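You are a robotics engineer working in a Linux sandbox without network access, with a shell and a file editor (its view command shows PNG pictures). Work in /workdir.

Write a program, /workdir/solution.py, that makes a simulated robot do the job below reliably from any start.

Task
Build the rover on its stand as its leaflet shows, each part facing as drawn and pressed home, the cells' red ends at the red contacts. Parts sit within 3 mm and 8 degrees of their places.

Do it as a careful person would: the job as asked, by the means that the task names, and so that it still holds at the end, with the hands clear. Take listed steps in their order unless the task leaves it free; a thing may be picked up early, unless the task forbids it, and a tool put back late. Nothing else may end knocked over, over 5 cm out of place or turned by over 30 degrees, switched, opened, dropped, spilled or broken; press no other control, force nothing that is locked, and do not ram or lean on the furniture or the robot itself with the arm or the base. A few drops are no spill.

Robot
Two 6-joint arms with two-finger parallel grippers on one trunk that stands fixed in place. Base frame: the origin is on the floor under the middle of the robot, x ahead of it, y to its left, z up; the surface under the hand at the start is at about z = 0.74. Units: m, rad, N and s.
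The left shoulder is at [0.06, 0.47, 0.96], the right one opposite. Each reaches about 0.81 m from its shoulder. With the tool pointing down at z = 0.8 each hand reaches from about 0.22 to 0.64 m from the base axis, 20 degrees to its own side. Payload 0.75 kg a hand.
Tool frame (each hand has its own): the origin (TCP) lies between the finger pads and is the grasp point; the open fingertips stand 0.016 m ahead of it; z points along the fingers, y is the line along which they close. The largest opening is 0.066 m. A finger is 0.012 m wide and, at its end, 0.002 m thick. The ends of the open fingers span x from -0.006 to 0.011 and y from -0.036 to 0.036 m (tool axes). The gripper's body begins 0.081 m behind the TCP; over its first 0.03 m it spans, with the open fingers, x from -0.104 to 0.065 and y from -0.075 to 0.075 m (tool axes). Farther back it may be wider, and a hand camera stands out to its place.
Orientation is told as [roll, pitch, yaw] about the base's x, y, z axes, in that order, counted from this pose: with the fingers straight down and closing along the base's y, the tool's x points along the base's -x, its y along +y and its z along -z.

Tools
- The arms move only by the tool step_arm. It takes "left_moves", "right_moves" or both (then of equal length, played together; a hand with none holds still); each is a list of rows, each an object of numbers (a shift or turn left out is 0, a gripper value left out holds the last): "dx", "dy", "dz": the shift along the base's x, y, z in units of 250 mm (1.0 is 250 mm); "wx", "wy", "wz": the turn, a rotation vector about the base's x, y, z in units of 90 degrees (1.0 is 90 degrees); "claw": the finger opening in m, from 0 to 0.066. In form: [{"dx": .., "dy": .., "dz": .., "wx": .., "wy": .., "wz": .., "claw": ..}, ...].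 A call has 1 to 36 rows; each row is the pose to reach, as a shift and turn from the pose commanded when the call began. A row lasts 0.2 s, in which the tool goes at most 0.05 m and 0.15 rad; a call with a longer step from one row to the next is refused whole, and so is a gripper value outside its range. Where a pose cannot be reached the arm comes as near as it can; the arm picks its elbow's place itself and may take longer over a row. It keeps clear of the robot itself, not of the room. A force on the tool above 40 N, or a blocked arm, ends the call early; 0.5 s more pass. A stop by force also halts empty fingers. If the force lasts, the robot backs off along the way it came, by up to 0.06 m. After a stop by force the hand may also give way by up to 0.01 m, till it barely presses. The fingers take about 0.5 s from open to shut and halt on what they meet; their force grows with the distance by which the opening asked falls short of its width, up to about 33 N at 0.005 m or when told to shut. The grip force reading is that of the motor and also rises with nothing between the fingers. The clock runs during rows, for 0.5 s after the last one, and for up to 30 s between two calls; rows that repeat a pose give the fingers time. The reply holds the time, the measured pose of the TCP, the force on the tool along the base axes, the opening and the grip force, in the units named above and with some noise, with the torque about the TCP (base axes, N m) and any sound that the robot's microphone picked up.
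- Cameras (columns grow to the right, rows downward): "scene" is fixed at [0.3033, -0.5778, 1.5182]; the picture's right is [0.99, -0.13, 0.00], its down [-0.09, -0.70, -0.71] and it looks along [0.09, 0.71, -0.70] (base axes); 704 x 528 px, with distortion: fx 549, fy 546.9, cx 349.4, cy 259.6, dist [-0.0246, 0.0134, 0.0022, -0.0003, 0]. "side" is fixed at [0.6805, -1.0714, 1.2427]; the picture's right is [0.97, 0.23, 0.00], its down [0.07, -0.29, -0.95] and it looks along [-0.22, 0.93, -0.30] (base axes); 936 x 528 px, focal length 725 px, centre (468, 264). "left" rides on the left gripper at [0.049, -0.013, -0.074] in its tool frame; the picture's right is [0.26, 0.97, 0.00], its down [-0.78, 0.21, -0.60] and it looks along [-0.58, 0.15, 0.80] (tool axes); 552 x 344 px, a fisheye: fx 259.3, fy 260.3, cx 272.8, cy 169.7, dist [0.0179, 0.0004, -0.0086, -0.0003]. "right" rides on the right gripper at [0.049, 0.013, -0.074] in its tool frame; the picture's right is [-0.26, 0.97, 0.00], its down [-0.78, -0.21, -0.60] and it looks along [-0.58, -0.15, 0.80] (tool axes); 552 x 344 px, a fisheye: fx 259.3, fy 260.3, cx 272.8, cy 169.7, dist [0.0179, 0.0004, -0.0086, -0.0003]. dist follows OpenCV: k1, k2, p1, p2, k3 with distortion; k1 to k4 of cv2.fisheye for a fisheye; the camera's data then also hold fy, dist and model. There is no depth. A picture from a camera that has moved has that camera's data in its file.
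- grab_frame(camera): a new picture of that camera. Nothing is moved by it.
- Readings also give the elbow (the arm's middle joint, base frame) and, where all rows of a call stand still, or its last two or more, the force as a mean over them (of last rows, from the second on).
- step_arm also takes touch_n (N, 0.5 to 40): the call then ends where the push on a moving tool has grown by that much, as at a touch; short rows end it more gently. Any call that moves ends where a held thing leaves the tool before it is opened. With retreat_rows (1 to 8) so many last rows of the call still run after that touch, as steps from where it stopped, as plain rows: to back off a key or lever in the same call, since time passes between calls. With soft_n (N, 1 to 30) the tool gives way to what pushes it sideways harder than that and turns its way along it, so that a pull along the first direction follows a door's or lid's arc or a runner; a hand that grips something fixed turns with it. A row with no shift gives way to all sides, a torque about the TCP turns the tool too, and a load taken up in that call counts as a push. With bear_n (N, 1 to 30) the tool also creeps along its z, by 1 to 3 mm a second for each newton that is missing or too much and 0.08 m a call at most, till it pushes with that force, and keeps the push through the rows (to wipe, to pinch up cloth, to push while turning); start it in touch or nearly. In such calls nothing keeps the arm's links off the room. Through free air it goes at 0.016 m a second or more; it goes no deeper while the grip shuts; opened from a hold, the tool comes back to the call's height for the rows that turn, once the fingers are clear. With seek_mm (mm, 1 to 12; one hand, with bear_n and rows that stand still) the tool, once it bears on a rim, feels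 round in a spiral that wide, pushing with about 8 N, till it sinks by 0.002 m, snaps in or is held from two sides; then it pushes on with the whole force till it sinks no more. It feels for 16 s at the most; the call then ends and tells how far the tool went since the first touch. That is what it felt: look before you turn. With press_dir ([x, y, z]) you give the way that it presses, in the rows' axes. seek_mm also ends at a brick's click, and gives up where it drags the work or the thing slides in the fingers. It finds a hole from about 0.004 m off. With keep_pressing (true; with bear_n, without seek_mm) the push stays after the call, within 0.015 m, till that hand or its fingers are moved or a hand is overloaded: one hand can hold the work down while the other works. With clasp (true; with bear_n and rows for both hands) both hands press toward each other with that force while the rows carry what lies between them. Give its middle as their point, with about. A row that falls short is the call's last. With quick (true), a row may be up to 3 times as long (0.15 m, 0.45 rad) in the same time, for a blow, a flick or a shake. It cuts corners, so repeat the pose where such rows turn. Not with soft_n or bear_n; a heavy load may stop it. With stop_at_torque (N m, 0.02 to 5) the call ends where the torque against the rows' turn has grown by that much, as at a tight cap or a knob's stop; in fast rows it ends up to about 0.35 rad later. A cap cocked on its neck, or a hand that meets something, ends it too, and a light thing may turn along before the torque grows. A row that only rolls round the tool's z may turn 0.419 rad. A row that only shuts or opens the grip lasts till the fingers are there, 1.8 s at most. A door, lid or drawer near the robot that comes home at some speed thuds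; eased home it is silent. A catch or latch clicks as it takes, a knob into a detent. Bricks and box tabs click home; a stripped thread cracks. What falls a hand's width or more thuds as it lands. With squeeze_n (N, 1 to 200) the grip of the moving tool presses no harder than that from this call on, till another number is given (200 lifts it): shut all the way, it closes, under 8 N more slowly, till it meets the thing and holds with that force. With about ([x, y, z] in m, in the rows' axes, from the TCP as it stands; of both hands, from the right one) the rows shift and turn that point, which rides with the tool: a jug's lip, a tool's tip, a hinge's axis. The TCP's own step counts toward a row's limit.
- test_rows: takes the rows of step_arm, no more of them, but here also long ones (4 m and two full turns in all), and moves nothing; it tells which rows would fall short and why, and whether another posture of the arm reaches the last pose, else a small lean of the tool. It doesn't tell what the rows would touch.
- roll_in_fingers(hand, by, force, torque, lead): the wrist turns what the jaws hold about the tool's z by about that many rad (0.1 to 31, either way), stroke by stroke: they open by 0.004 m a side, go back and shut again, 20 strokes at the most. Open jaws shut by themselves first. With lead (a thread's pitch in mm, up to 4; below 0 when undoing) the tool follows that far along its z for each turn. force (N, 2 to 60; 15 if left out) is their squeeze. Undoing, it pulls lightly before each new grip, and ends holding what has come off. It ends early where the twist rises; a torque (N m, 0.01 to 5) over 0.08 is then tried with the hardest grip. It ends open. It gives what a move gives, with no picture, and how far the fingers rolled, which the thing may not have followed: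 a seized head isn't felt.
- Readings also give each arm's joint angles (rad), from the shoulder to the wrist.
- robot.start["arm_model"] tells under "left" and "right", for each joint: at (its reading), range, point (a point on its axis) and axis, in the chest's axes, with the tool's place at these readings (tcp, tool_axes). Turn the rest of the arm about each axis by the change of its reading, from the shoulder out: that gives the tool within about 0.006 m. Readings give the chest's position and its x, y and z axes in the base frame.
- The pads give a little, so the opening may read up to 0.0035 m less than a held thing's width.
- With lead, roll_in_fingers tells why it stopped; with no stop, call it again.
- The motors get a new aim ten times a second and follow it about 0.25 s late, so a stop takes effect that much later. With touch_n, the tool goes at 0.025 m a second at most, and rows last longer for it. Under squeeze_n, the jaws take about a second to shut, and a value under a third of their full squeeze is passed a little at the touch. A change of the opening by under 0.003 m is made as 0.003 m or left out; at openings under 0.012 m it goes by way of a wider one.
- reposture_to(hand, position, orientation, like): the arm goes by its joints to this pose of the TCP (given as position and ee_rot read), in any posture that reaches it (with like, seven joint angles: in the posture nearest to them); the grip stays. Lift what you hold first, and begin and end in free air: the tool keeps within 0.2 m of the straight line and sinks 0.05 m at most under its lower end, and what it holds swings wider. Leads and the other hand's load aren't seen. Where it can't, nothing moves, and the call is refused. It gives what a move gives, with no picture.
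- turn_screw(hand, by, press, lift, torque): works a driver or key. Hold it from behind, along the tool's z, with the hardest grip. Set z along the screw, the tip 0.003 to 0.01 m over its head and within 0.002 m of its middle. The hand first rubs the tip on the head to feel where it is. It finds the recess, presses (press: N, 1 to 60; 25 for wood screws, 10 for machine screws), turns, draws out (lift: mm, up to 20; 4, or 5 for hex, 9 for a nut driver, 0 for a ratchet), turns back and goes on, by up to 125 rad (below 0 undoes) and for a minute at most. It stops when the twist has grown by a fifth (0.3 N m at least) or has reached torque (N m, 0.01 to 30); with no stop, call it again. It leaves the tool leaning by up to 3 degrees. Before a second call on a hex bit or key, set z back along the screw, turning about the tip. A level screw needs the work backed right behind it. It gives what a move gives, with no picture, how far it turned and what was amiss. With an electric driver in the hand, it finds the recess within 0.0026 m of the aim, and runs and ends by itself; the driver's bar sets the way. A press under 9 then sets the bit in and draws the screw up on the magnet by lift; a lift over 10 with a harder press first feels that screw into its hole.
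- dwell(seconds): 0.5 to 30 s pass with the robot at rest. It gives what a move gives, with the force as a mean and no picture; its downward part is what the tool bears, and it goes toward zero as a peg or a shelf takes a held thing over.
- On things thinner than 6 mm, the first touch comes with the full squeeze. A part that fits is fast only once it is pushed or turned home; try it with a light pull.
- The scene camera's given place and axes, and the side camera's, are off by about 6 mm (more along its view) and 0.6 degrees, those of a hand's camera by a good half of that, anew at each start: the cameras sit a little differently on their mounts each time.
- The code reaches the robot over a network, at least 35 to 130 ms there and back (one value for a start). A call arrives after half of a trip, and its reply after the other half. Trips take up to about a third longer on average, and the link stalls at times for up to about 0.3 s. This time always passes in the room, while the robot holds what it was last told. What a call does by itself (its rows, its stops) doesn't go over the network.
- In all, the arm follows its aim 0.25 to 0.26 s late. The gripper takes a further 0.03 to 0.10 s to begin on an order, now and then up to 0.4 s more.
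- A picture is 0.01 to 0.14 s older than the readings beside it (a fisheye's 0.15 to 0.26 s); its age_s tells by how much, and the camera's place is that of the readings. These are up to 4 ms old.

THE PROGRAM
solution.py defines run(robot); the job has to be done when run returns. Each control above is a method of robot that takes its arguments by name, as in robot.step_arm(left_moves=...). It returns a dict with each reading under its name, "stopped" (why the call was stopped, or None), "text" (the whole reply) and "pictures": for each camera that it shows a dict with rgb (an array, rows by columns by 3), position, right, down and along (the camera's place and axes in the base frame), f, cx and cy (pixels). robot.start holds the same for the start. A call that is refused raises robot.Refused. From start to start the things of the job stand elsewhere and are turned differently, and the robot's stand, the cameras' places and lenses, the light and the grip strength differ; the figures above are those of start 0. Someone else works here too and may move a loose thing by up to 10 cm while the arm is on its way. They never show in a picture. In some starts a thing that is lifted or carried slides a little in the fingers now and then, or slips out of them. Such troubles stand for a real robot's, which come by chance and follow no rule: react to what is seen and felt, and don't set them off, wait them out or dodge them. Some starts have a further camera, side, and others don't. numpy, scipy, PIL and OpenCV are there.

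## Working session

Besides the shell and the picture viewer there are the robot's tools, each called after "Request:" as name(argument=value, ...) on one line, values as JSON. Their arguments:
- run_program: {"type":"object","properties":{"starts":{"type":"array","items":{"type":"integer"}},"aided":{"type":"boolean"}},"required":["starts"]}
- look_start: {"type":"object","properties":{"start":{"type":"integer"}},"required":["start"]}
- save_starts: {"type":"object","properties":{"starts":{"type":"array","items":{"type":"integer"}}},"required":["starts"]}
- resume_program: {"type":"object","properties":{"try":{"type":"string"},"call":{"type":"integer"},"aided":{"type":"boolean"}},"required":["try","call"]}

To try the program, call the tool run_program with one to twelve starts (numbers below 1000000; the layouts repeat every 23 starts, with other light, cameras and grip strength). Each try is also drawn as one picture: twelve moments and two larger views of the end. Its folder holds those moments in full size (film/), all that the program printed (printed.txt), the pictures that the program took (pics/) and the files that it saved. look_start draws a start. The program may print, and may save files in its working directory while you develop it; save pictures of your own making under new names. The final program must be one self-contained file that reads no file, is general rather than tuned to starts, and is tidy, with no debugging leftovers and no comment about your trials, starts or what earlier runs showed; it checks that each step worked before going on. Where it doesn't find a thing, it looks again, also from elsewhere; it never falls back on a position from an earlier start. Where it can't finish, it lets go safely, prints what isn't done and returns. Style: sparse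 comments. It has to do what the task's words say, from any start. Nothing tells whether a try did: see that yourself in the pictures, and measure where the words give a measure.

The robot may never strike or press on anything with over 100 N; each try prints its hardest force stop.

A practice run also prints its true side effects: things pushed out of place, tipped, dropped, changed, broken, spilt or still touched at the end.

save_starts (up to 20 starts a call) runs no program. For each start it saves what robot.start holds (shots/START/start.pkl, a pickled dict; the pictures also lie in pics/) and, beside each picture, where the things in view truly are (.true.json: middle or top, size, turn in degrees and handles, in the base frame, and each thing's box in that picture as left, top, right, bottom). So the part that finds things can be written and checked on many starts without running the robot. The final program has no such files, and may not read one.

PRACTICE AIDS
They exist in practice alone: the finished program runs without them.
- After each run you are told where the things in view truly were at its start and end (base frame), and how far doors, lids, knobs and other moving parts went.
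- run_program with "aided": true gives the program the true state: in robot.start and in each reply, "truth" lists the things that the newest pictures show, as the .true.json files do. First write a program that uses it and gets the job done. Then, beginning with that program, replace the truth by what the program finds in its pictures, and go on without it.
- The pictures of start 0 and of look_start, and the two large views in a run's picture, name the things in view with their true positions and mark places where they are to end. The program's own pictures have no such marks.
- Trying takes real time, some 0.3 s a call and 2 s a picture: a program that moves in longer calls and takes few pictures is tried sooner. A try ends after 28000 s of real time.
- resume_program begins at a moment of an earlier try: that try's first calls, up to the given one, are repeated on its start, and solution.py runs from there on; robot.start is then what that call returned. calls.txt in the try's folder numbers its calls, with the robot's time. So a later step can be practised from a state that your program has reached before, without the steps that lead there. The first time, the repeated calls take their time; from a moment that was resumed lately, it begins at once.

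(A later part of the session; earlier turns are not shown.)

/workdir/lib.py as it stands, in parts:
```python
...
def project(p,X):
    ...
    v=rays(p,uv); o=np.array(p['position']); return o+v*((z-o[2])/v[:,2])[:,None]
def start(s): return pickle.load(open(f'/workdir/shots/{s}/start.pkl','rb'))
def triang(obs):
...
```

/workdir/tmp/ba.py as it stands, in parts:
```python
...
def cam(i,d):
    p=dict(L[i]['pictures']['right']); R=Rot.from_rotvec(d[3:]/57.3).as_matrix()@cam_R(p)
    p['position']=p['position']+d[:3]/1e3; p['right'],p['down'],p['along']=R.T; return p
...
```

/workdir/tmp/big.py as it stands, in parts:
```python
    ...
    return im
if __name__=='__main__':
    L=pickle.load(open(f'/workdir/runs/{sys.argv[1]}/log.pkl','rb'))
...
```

Request:
run_program(starts=[8,6,19], aided=true)

```text
start 8: the program ran to its end; ended at 259 s after 167 calls; force stops 0; side effects: none; picture: runs/008_start8/film.png
truly, at the start (base frame, m): rover wheel middle [0.505, 0.339, 0.771], turned 0.0 degrees; rover wheel middle [0.505, 0.293, 0.771], turned 0.0 degrees; rover wheel middle [0.505, 0.247, 0.771], turned 0.0 degrees; rover wheel middle [0.505, 0.201, 0.771], turned 0.0 degrees; rover cell middle [0.297, 0.19, 0.753], turned -90.0 degrees; rover cell middle [0.337, 0.19, 0.753], turned -90.0 degrees; rover computer middle [0.563, 0.087, 0.748], turned -93.0 degrees; rover heat sink middle [0.408, 0.384, 0.748], turned 85.0 degrees; motor board middle [0.554, -0.125, 0.752], turned -76.0 degrees; rover fuse middle [0.608, -0.197, 0.743], turned 170.0 degrees; rover lamp middle [0.458, -0.061, 0.752], turned 18.0 degrees; rover lamp middle [0.425, -0.078, 0.752], turned 105.0 degrees; laser scanner middle [0.359, -0.113, 0.758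], turned 152.0 degrees; camera mast middle [0.343, -0.047, 0.749], turned -51.0 degrees; range sensor middle [0.663, -0.195, 0.747], turned 31.0 degrees; rover bumper middle [0.542, -0.067, 0.75], turned -11.0 degrees
truly, at the end (base frame, m): rover wheel middle [0.505, 0.339, 0.771], turned 0.0 degrees; rover wheel middle [0.505, 0.293, 0.771], turned 0.0 degrees; rover wheel middle [0.505, 0.247, 0.771], turned 0.0 degrees; rover wheel middle [0.505, 0.201, 0.771], turned 0.0 degrees; rover cell middle [0.297, 0.19, 0.753], turned -90.0 degrees; rover cell middle [0.337, 0.19, 0.753], turned -90.0 degrees; rover computer middle [0.563, 0.087, 0.748], turned -93.0 degrees; rover heat sink middle [0.408, 0.384, 0.748], turned 85.0 degrees; motor board middle [0.554, -0.125, 0.752], turned -76.0 degrees; rover fuse middle [0.608, -0.197, 0.743], turned 170.0 degrees; rover lamp middle [0.458, -0.061, 0.752], turned 18.0 degrees; rover lamp middle [0.425, -0.078, 0.752], turned 105.0 degrees; laser scanner middle [0.359, -0.113, 0.758], turned 152.0 degrees; camera mast middle [0.343, -0.047, 0.749], turned -51.0 degrees; range sensor middle [0.663, -0.195, 0.747], turned 31.0 degrees; rover bumper middle [0.542, -0.067, 0.75], turned -11.0 degrees

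start 6: the program ran to its end; ended at 252 s after 167 calls; force stops 0; side effects: none; picture: runs/008_start6/film.png
truly, at the start (base frame, m): rover wheel middle [0.505, 0.139, 0.771], turned 0.0 degrees; rover wheel middle [0.505, 0.093, 0.771], turned 0.0 degrees; rover wheel middle [0.505, 0.047, 0.771], turned 0.0 degrees; rover wheel middle [0.505, 0.001, 0.771], turned 0.0 degrees; rover cell middle [0.297, -0.01, 0.753], turned -90.0 degrees; rover cell middle [0.337, -0.01, 0.753], turned -90.0 degrees; rover computer middle [0.403, 0.177, 0.748], turned 176.0 degrees; rover heat sink middle [0.298, -0.094, 0.748], turned 146.0 degrees; motor board middle [0.353, -0.294, 0.752], turned 155.0 degrees; rover fuse middle [0.605, -0.334, 0.743], turned 34.0 degrees; rover lamp middle [0.342, -0.45, 0.752], turned 19.0 degrees; rover lamp middle [0.498, -0.362, 0.756], turned -105.0 degrees; laser scanner middle [0.481, -0.283, 0.758], turned 169.0 degrees; camera mast middle [0.436, -0.57, 0.749], turned -33.0 degrees; range sensor middle [0.663, -0.421, 0.747], turned 57.0 degrees; rover bumper middle [0.562, -0.249, 0.75], turned -69.0 degrees
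truly, at the end (base frame, m): rover wheel middle [0.505, 0.139, 0.771], turned 0.0 degrees; rover wheel middle [0.505, 0.093, 0.771], turned 0.0 degrees; rover wheel middle [0.505, 0.047, 0.771], turned 0.0 degrees; rover wheel middle [0.505, 0.001, 0.771], turned 0.0 degrees; rover cell middle [0.297, -0.01, 0.753], turned -90.0 degrees; rover cell middle [0.337, -0.01, 0.753], turned -90.0 degrees; rover computer middle [0.403, 0.177, 0.748], turned 176.0 degrees; rover heat sink middle [0.248, -0.088, 0.748], turned 154.0 degrees; motor board middle [0.353, -0.294, 0.752], turned 155.0 degrees; rover fuse middle [0.605, -0.334, 0.743], turned 34.0 degrees; rover lamp middle [0.342, -0.45, 0.752], turned 19.0 degrees; rover lamp middle [0.498, -0.362, 0.756], turned -105.0 degrees; laser scanner middle [0.481, -0.283, 0.758], turned 169.0 degrees; camera mast middle [0.436, -0.57, 0.749], turned -33.0 degrees; range sensor middle [0.663, -0.421, 0.747], turned 57.0 degrees; rover bumper middle [0.562, -0.249, 0.75], turned -69.0 degrees
!! ["left hand out of reach, approached as far as the arm can: row 2 (row 2: the arm would meet the robot's body; short by 0.017 m and 0.0 rad)"] None

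start 19: the program ran to its end; ended at 272 s after 173 calls; force stops 0; side effects: none; picture: runs/008_start19/film.png
truly, at the start (base frame, m): rover wheel middle [0.555, 0.389, 0.771], turned 0.0 degrees; rover wheel middle [0.555, 0.343, 0.771], turned 0.0 degrees; rover wheel middle [0.555, 0.297, 0.771], turned 0.0 degrees; rover wheel middle [0.555, 0.251, 0.771], turned 0.0 degrees; rover cell middle [0.347, 0.24, 0.753], turned -90.0 degrees; rover cell middle [0.387, 0.24, 0.753], turned -90.0 degrees; rover computer middle [0.399, 0.46, 0.748], turned 90.0 degrees; rover heat sink middle [0.543, 0.191, 0.748], turned 171.0 degrees; motor board middle [0.359, -0.061, 0.752], turned -59.0 degrees; rover fuse middle [0.647, 0.152, 0.743], turned 135.0 degrees; rover lamp middle [0.406, -0.108, 0.752], turned 93.0 degrees; rover lamp middle [0.633, -0.106, 0.752], turned 178.0 degrees; laser scanner middle [0.31, -0.016, 0.758], turned 109.0 degrees; camera mast middle [0.596, 0.062, 0.751], turned 125.0 degrees; range sensor middle [0.548, -0.306, 0.747], turned 38.0 degrees; rover bumper middle [0.68, -0.233, 0.75], turned 28.0 degrees
truly, at the end (base frame, m): rover wheel middle [0.555, 0.389, 0.771], turned 0.0 degrees; rover wheel middle [0.555, 0.343, 0.771], turned 0.0 degrees; rover wheel middle [0.555, 0.297, 0.771], turned 0.0 degrees; rover wheel middle [0.555, 0.251, 0.771], turned 0.0 degrees; rover cell middle [0.347, 0.24, 0.753], turned -90.0 degrees; rover cell middle [0.387, 0.24, 0.753], turned -90.0 degrees; rover computer middle [0.399, 0.46, 0.748], turned 90.0 degrees; rover heat sink middle [0.543, 0.191, 0.748], turned 171.0 degrees; motor board middle [0.359, -0.061, 0.752], turned -59.0 degrees; rover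 fuse middle [0.647, 0.152, 0.743], turned 135.0 degrees; rover lamp middle [0.406, -0.108, 0.752], turned 93.0 degrees; rover lamp middle [0.633, -0.106, 0.752], turned 178.0 degrees; laser scanner middle [0.31, -0.016, 0.758], turned 109.0 degrees; camera mast middle [0.596, 0.062, 0.751], turned 125.0 degrees; range sensor middle [0.548, -0.306, 0.747], turned 38.0 degrees; rover bumper middle [0.68, -0.233, 0.75], turned 28.0 degrees
```

```bash
cd /workdir; ls runs; cat > tmp/crops.py <<'E'
import sys; sys.path.insert(0,'/workdir')
from lib import *
import glob
def crops(runs,pat,sc=3,W=150,H=130):
    ims=[]
    for r in runs:
        L=pickle.load(open(f'/workdir/runs/{r}/log.pkl','rb'))
        for i,e in enumerate(L):
            if e['pictures'] and pat in e['tag']:
                p=list(e['pictures'].values())[0]
                T=[t for t in e['truth'] if t['name'] in e['tag']]
                if not T: continue
                uv=project(p,[t['centre'] for t in T]); uv=uv[np.argmin(np.linalg.norm(uv-[272,110],axis=1))]
                x0=int(np.clip(uv[0]-W/2,0,552-W)); y0=int(np.clip(uv[1]-H/2,0,344-H))
                im=(255*(p['rgb'][y0:y0+H,x0:x0+W]/255.)**.7).astype(np.uint8)[::-1,::-1]
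                im=cv2.resize(im,None,fx=sc,fy=sc,interpolation=cv2.INTER_CUBIC); cv2.putText(im,f'{r[:3]}:{i}',(5,20),0,.7,(255,255,0),2); ims.append(im)
    return ims
def sheet(ims,nc,out):
    while len(ims)%nc: ims.append(ims[0]*0)
    cv2.imwrite(out,np.vstack([np.hstack(ims[i:i+nc]) for i in range(0,len(ims),nc)])[...,::-1])
if __name__=='__main__':
    runs=[g.split('/')[-1] for g in sorted(glob.glob('/workdir/runs/00[89]*')+glob.glob('/workdir/runs/010*'))]
    W=int(sys.argv[1]); ims=[]
    for pat in sys.argv[3:]: ims+=crops(runs,pat,450/W if W>120 else 320/W,W,int(W*.85))
    sheet(ims,4 if W>120 else 6,sys.argv[2])
E
python3 tmp/crops.py 100 tmp/a.png "motor board" fuse lamp "heat sink"; python3 tmp/crops.py 220 tmp/b.png mast computer
```

```text
003_start1
004_start0
005_start0
006_start4
007_start4
008_start19
008_start6
008_start8
```

View /workdir/tmp/a.png

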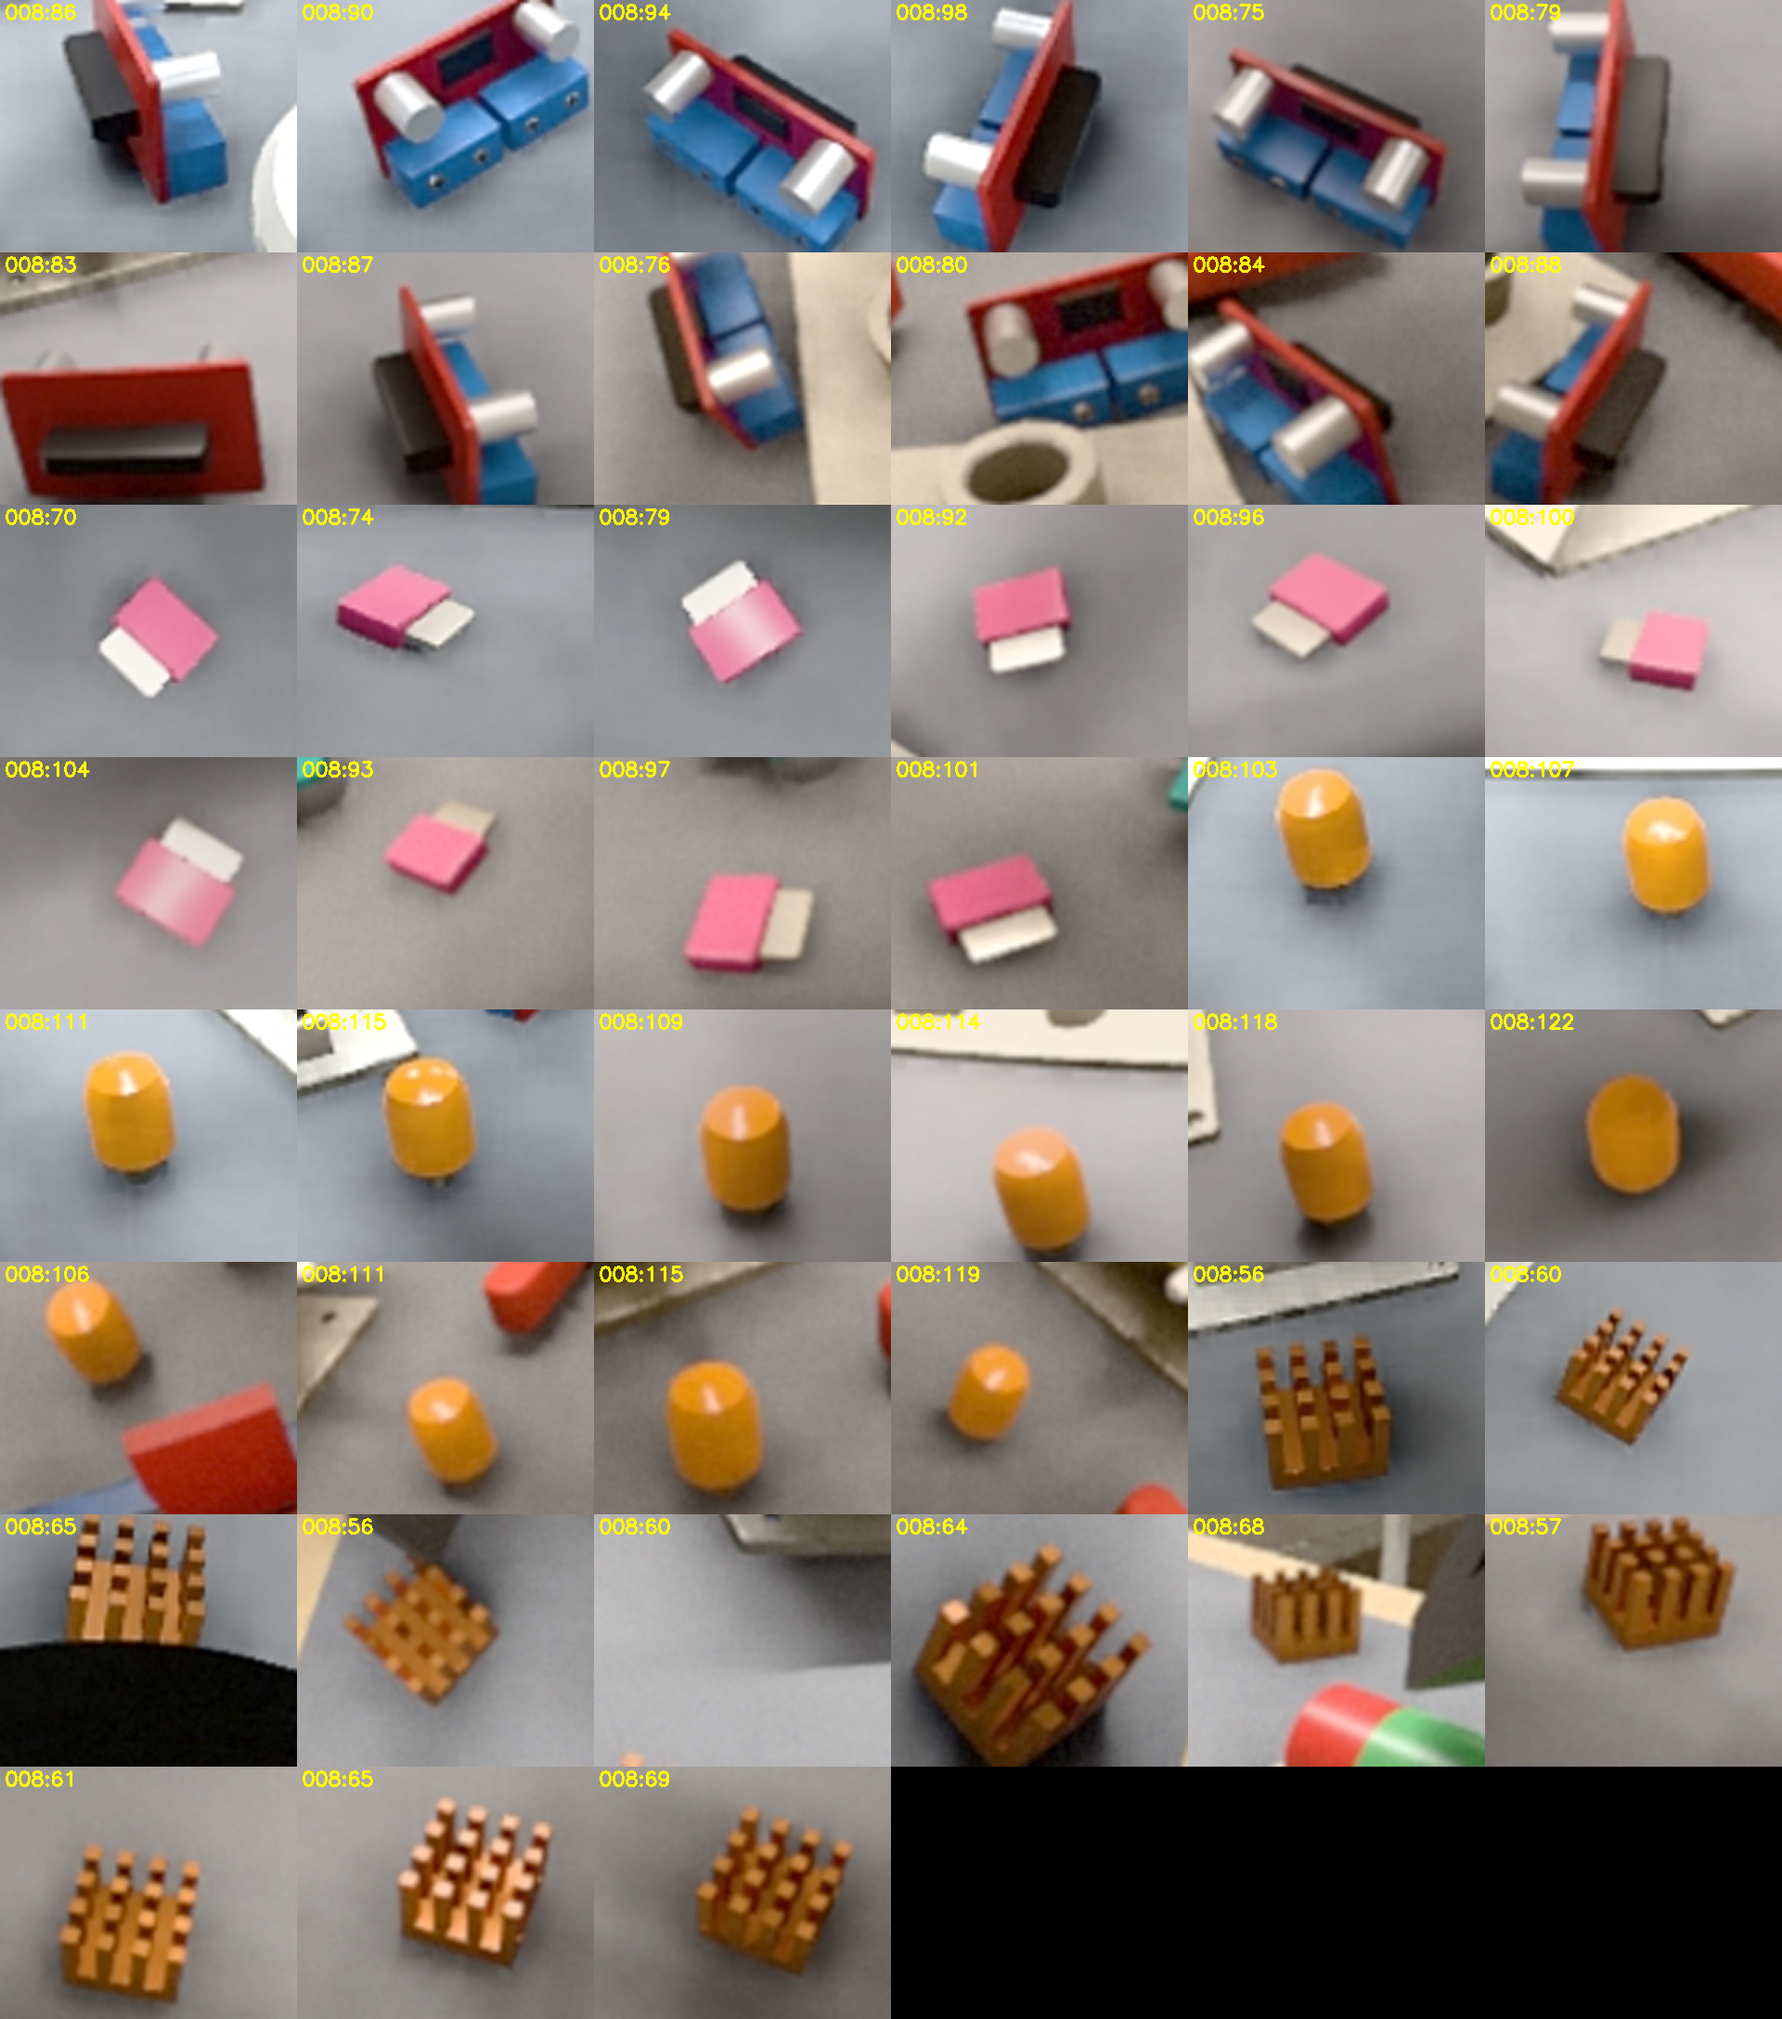

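View /workdir/tmp/b.png

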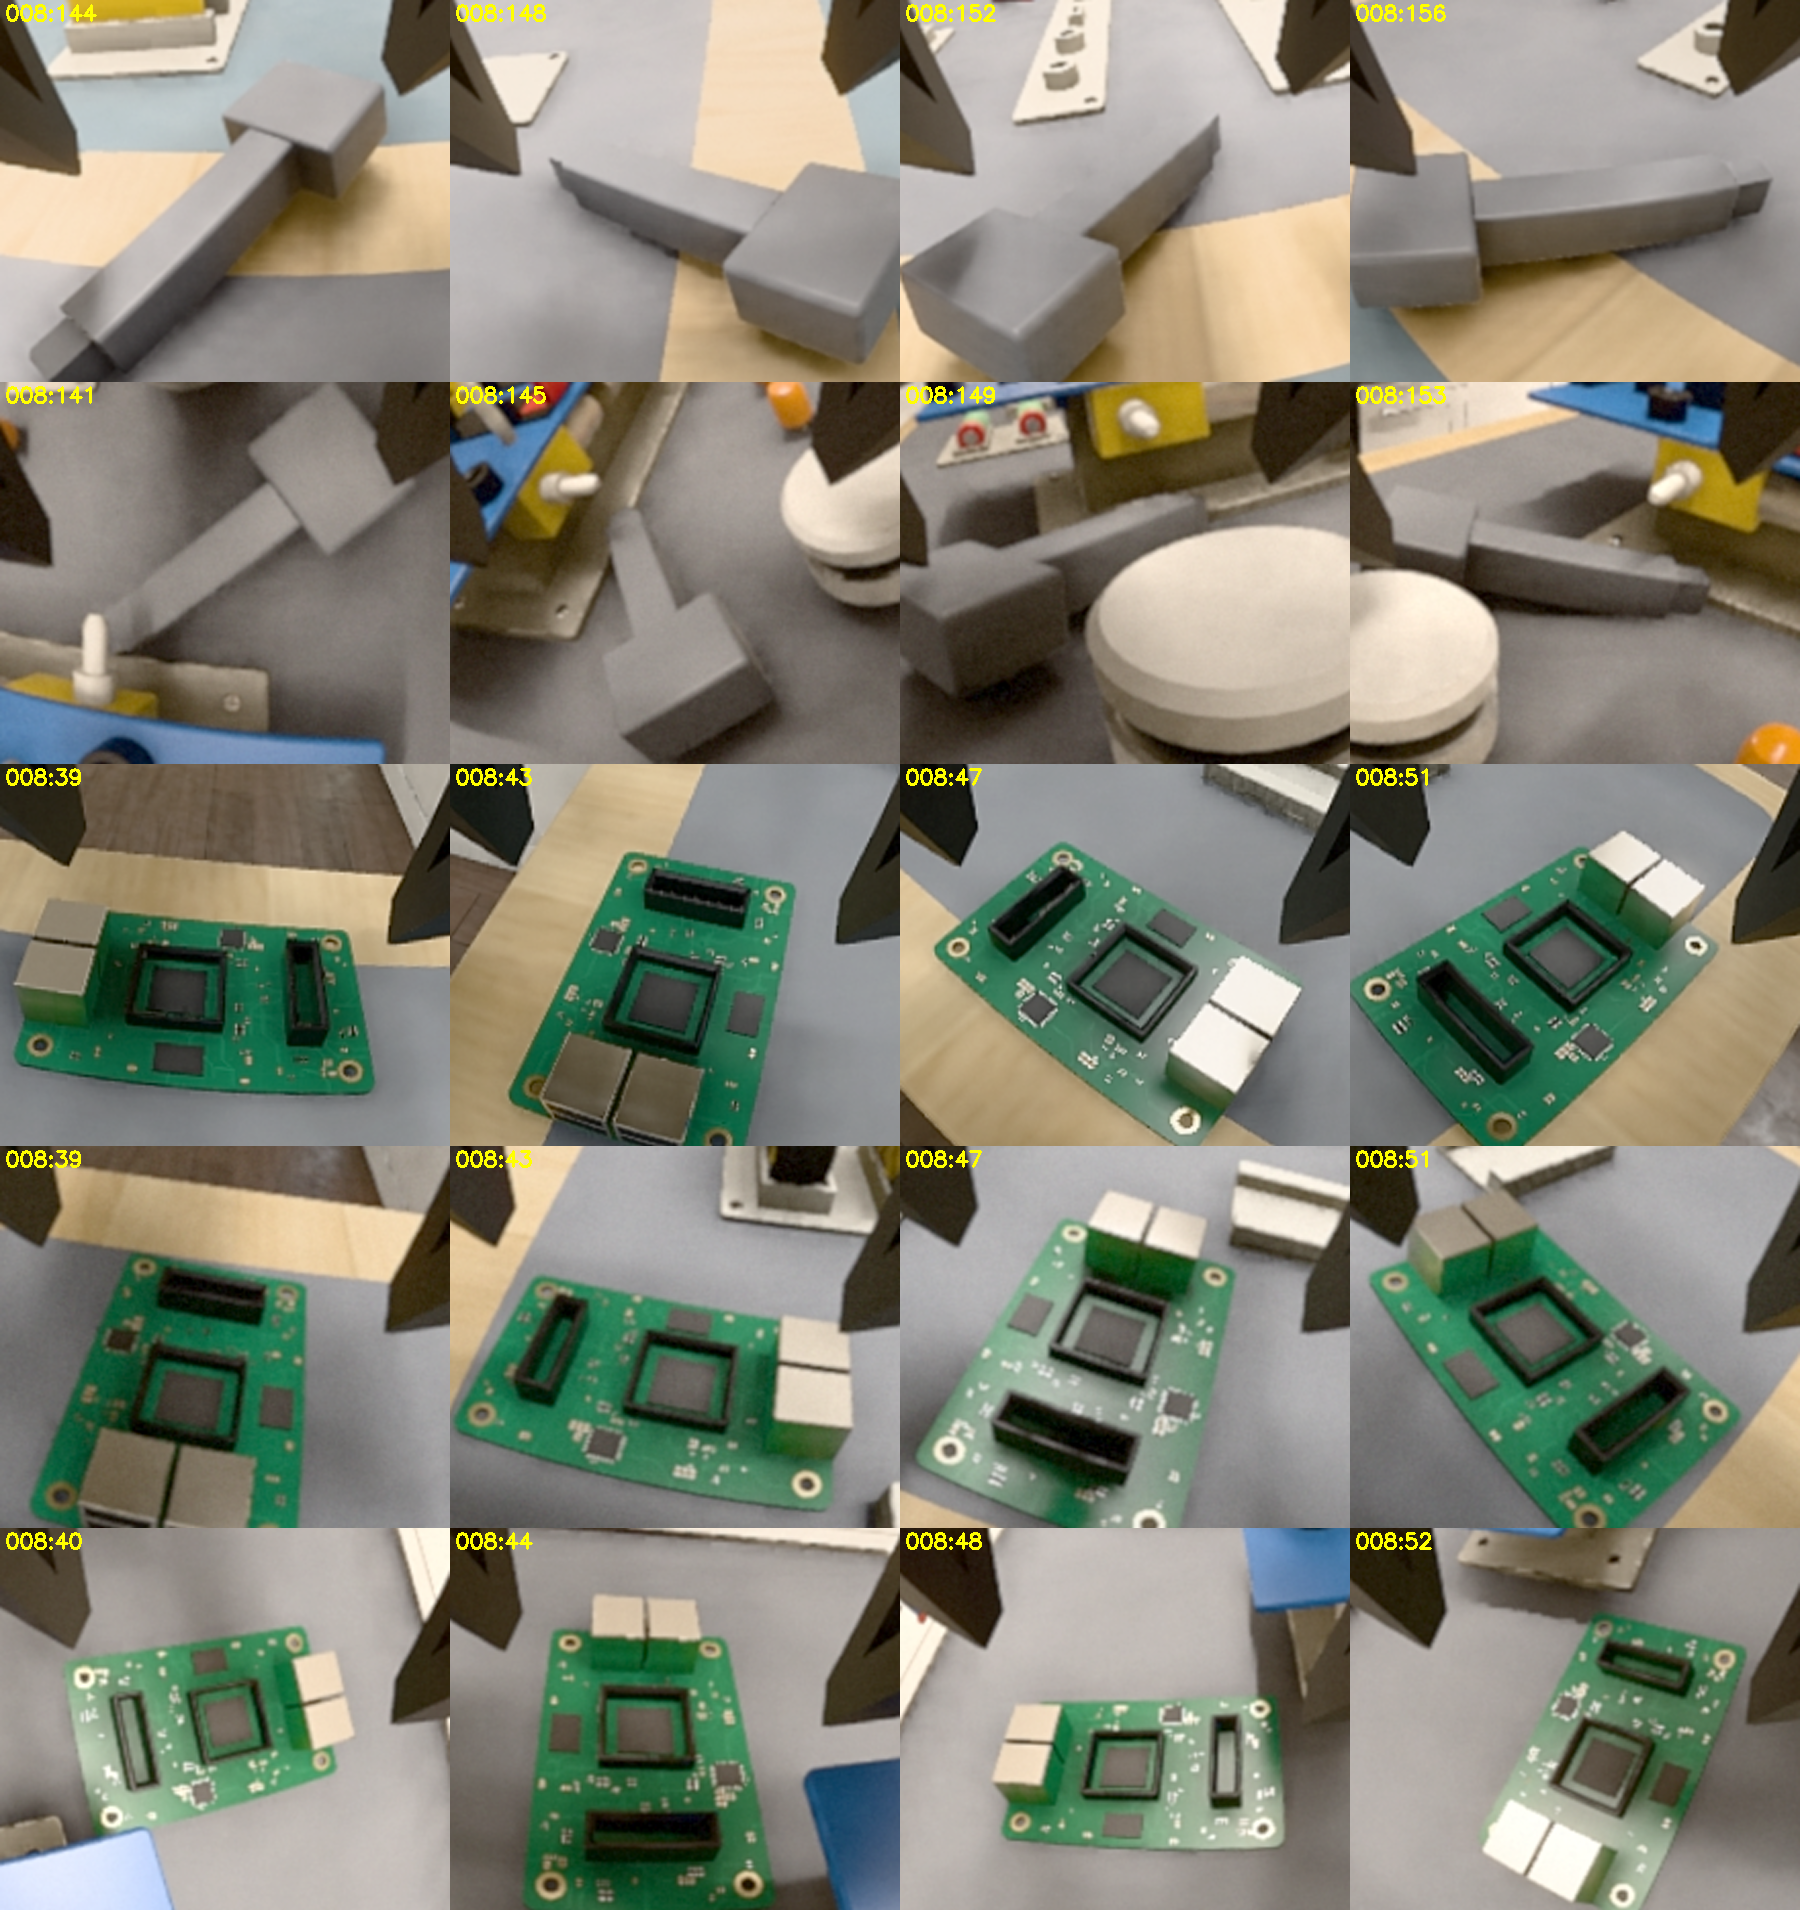

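```bash
cd /workdir; python3 - <<'E'
import sys; sys.path.insert(0,'tmp')
from crops import *
runs=['008_start19','008_start6','008_start8']
ims=crops(runs,'range',2,150,125)[:12]+crops(runs,'scanner',2,150,125)[:6]+crops(runs,'bumper',1.25,240,200)[:6]+crops(runs,'wheel',1.25,240,200)[:6]+crops(runs,'cell',1.5,200,167)[:6]
ims=[cv2.resize(i,(300,250)) for i in ims]
sheet(ims,6,'tmp/a.png')
E
```

```text
(no output)
```

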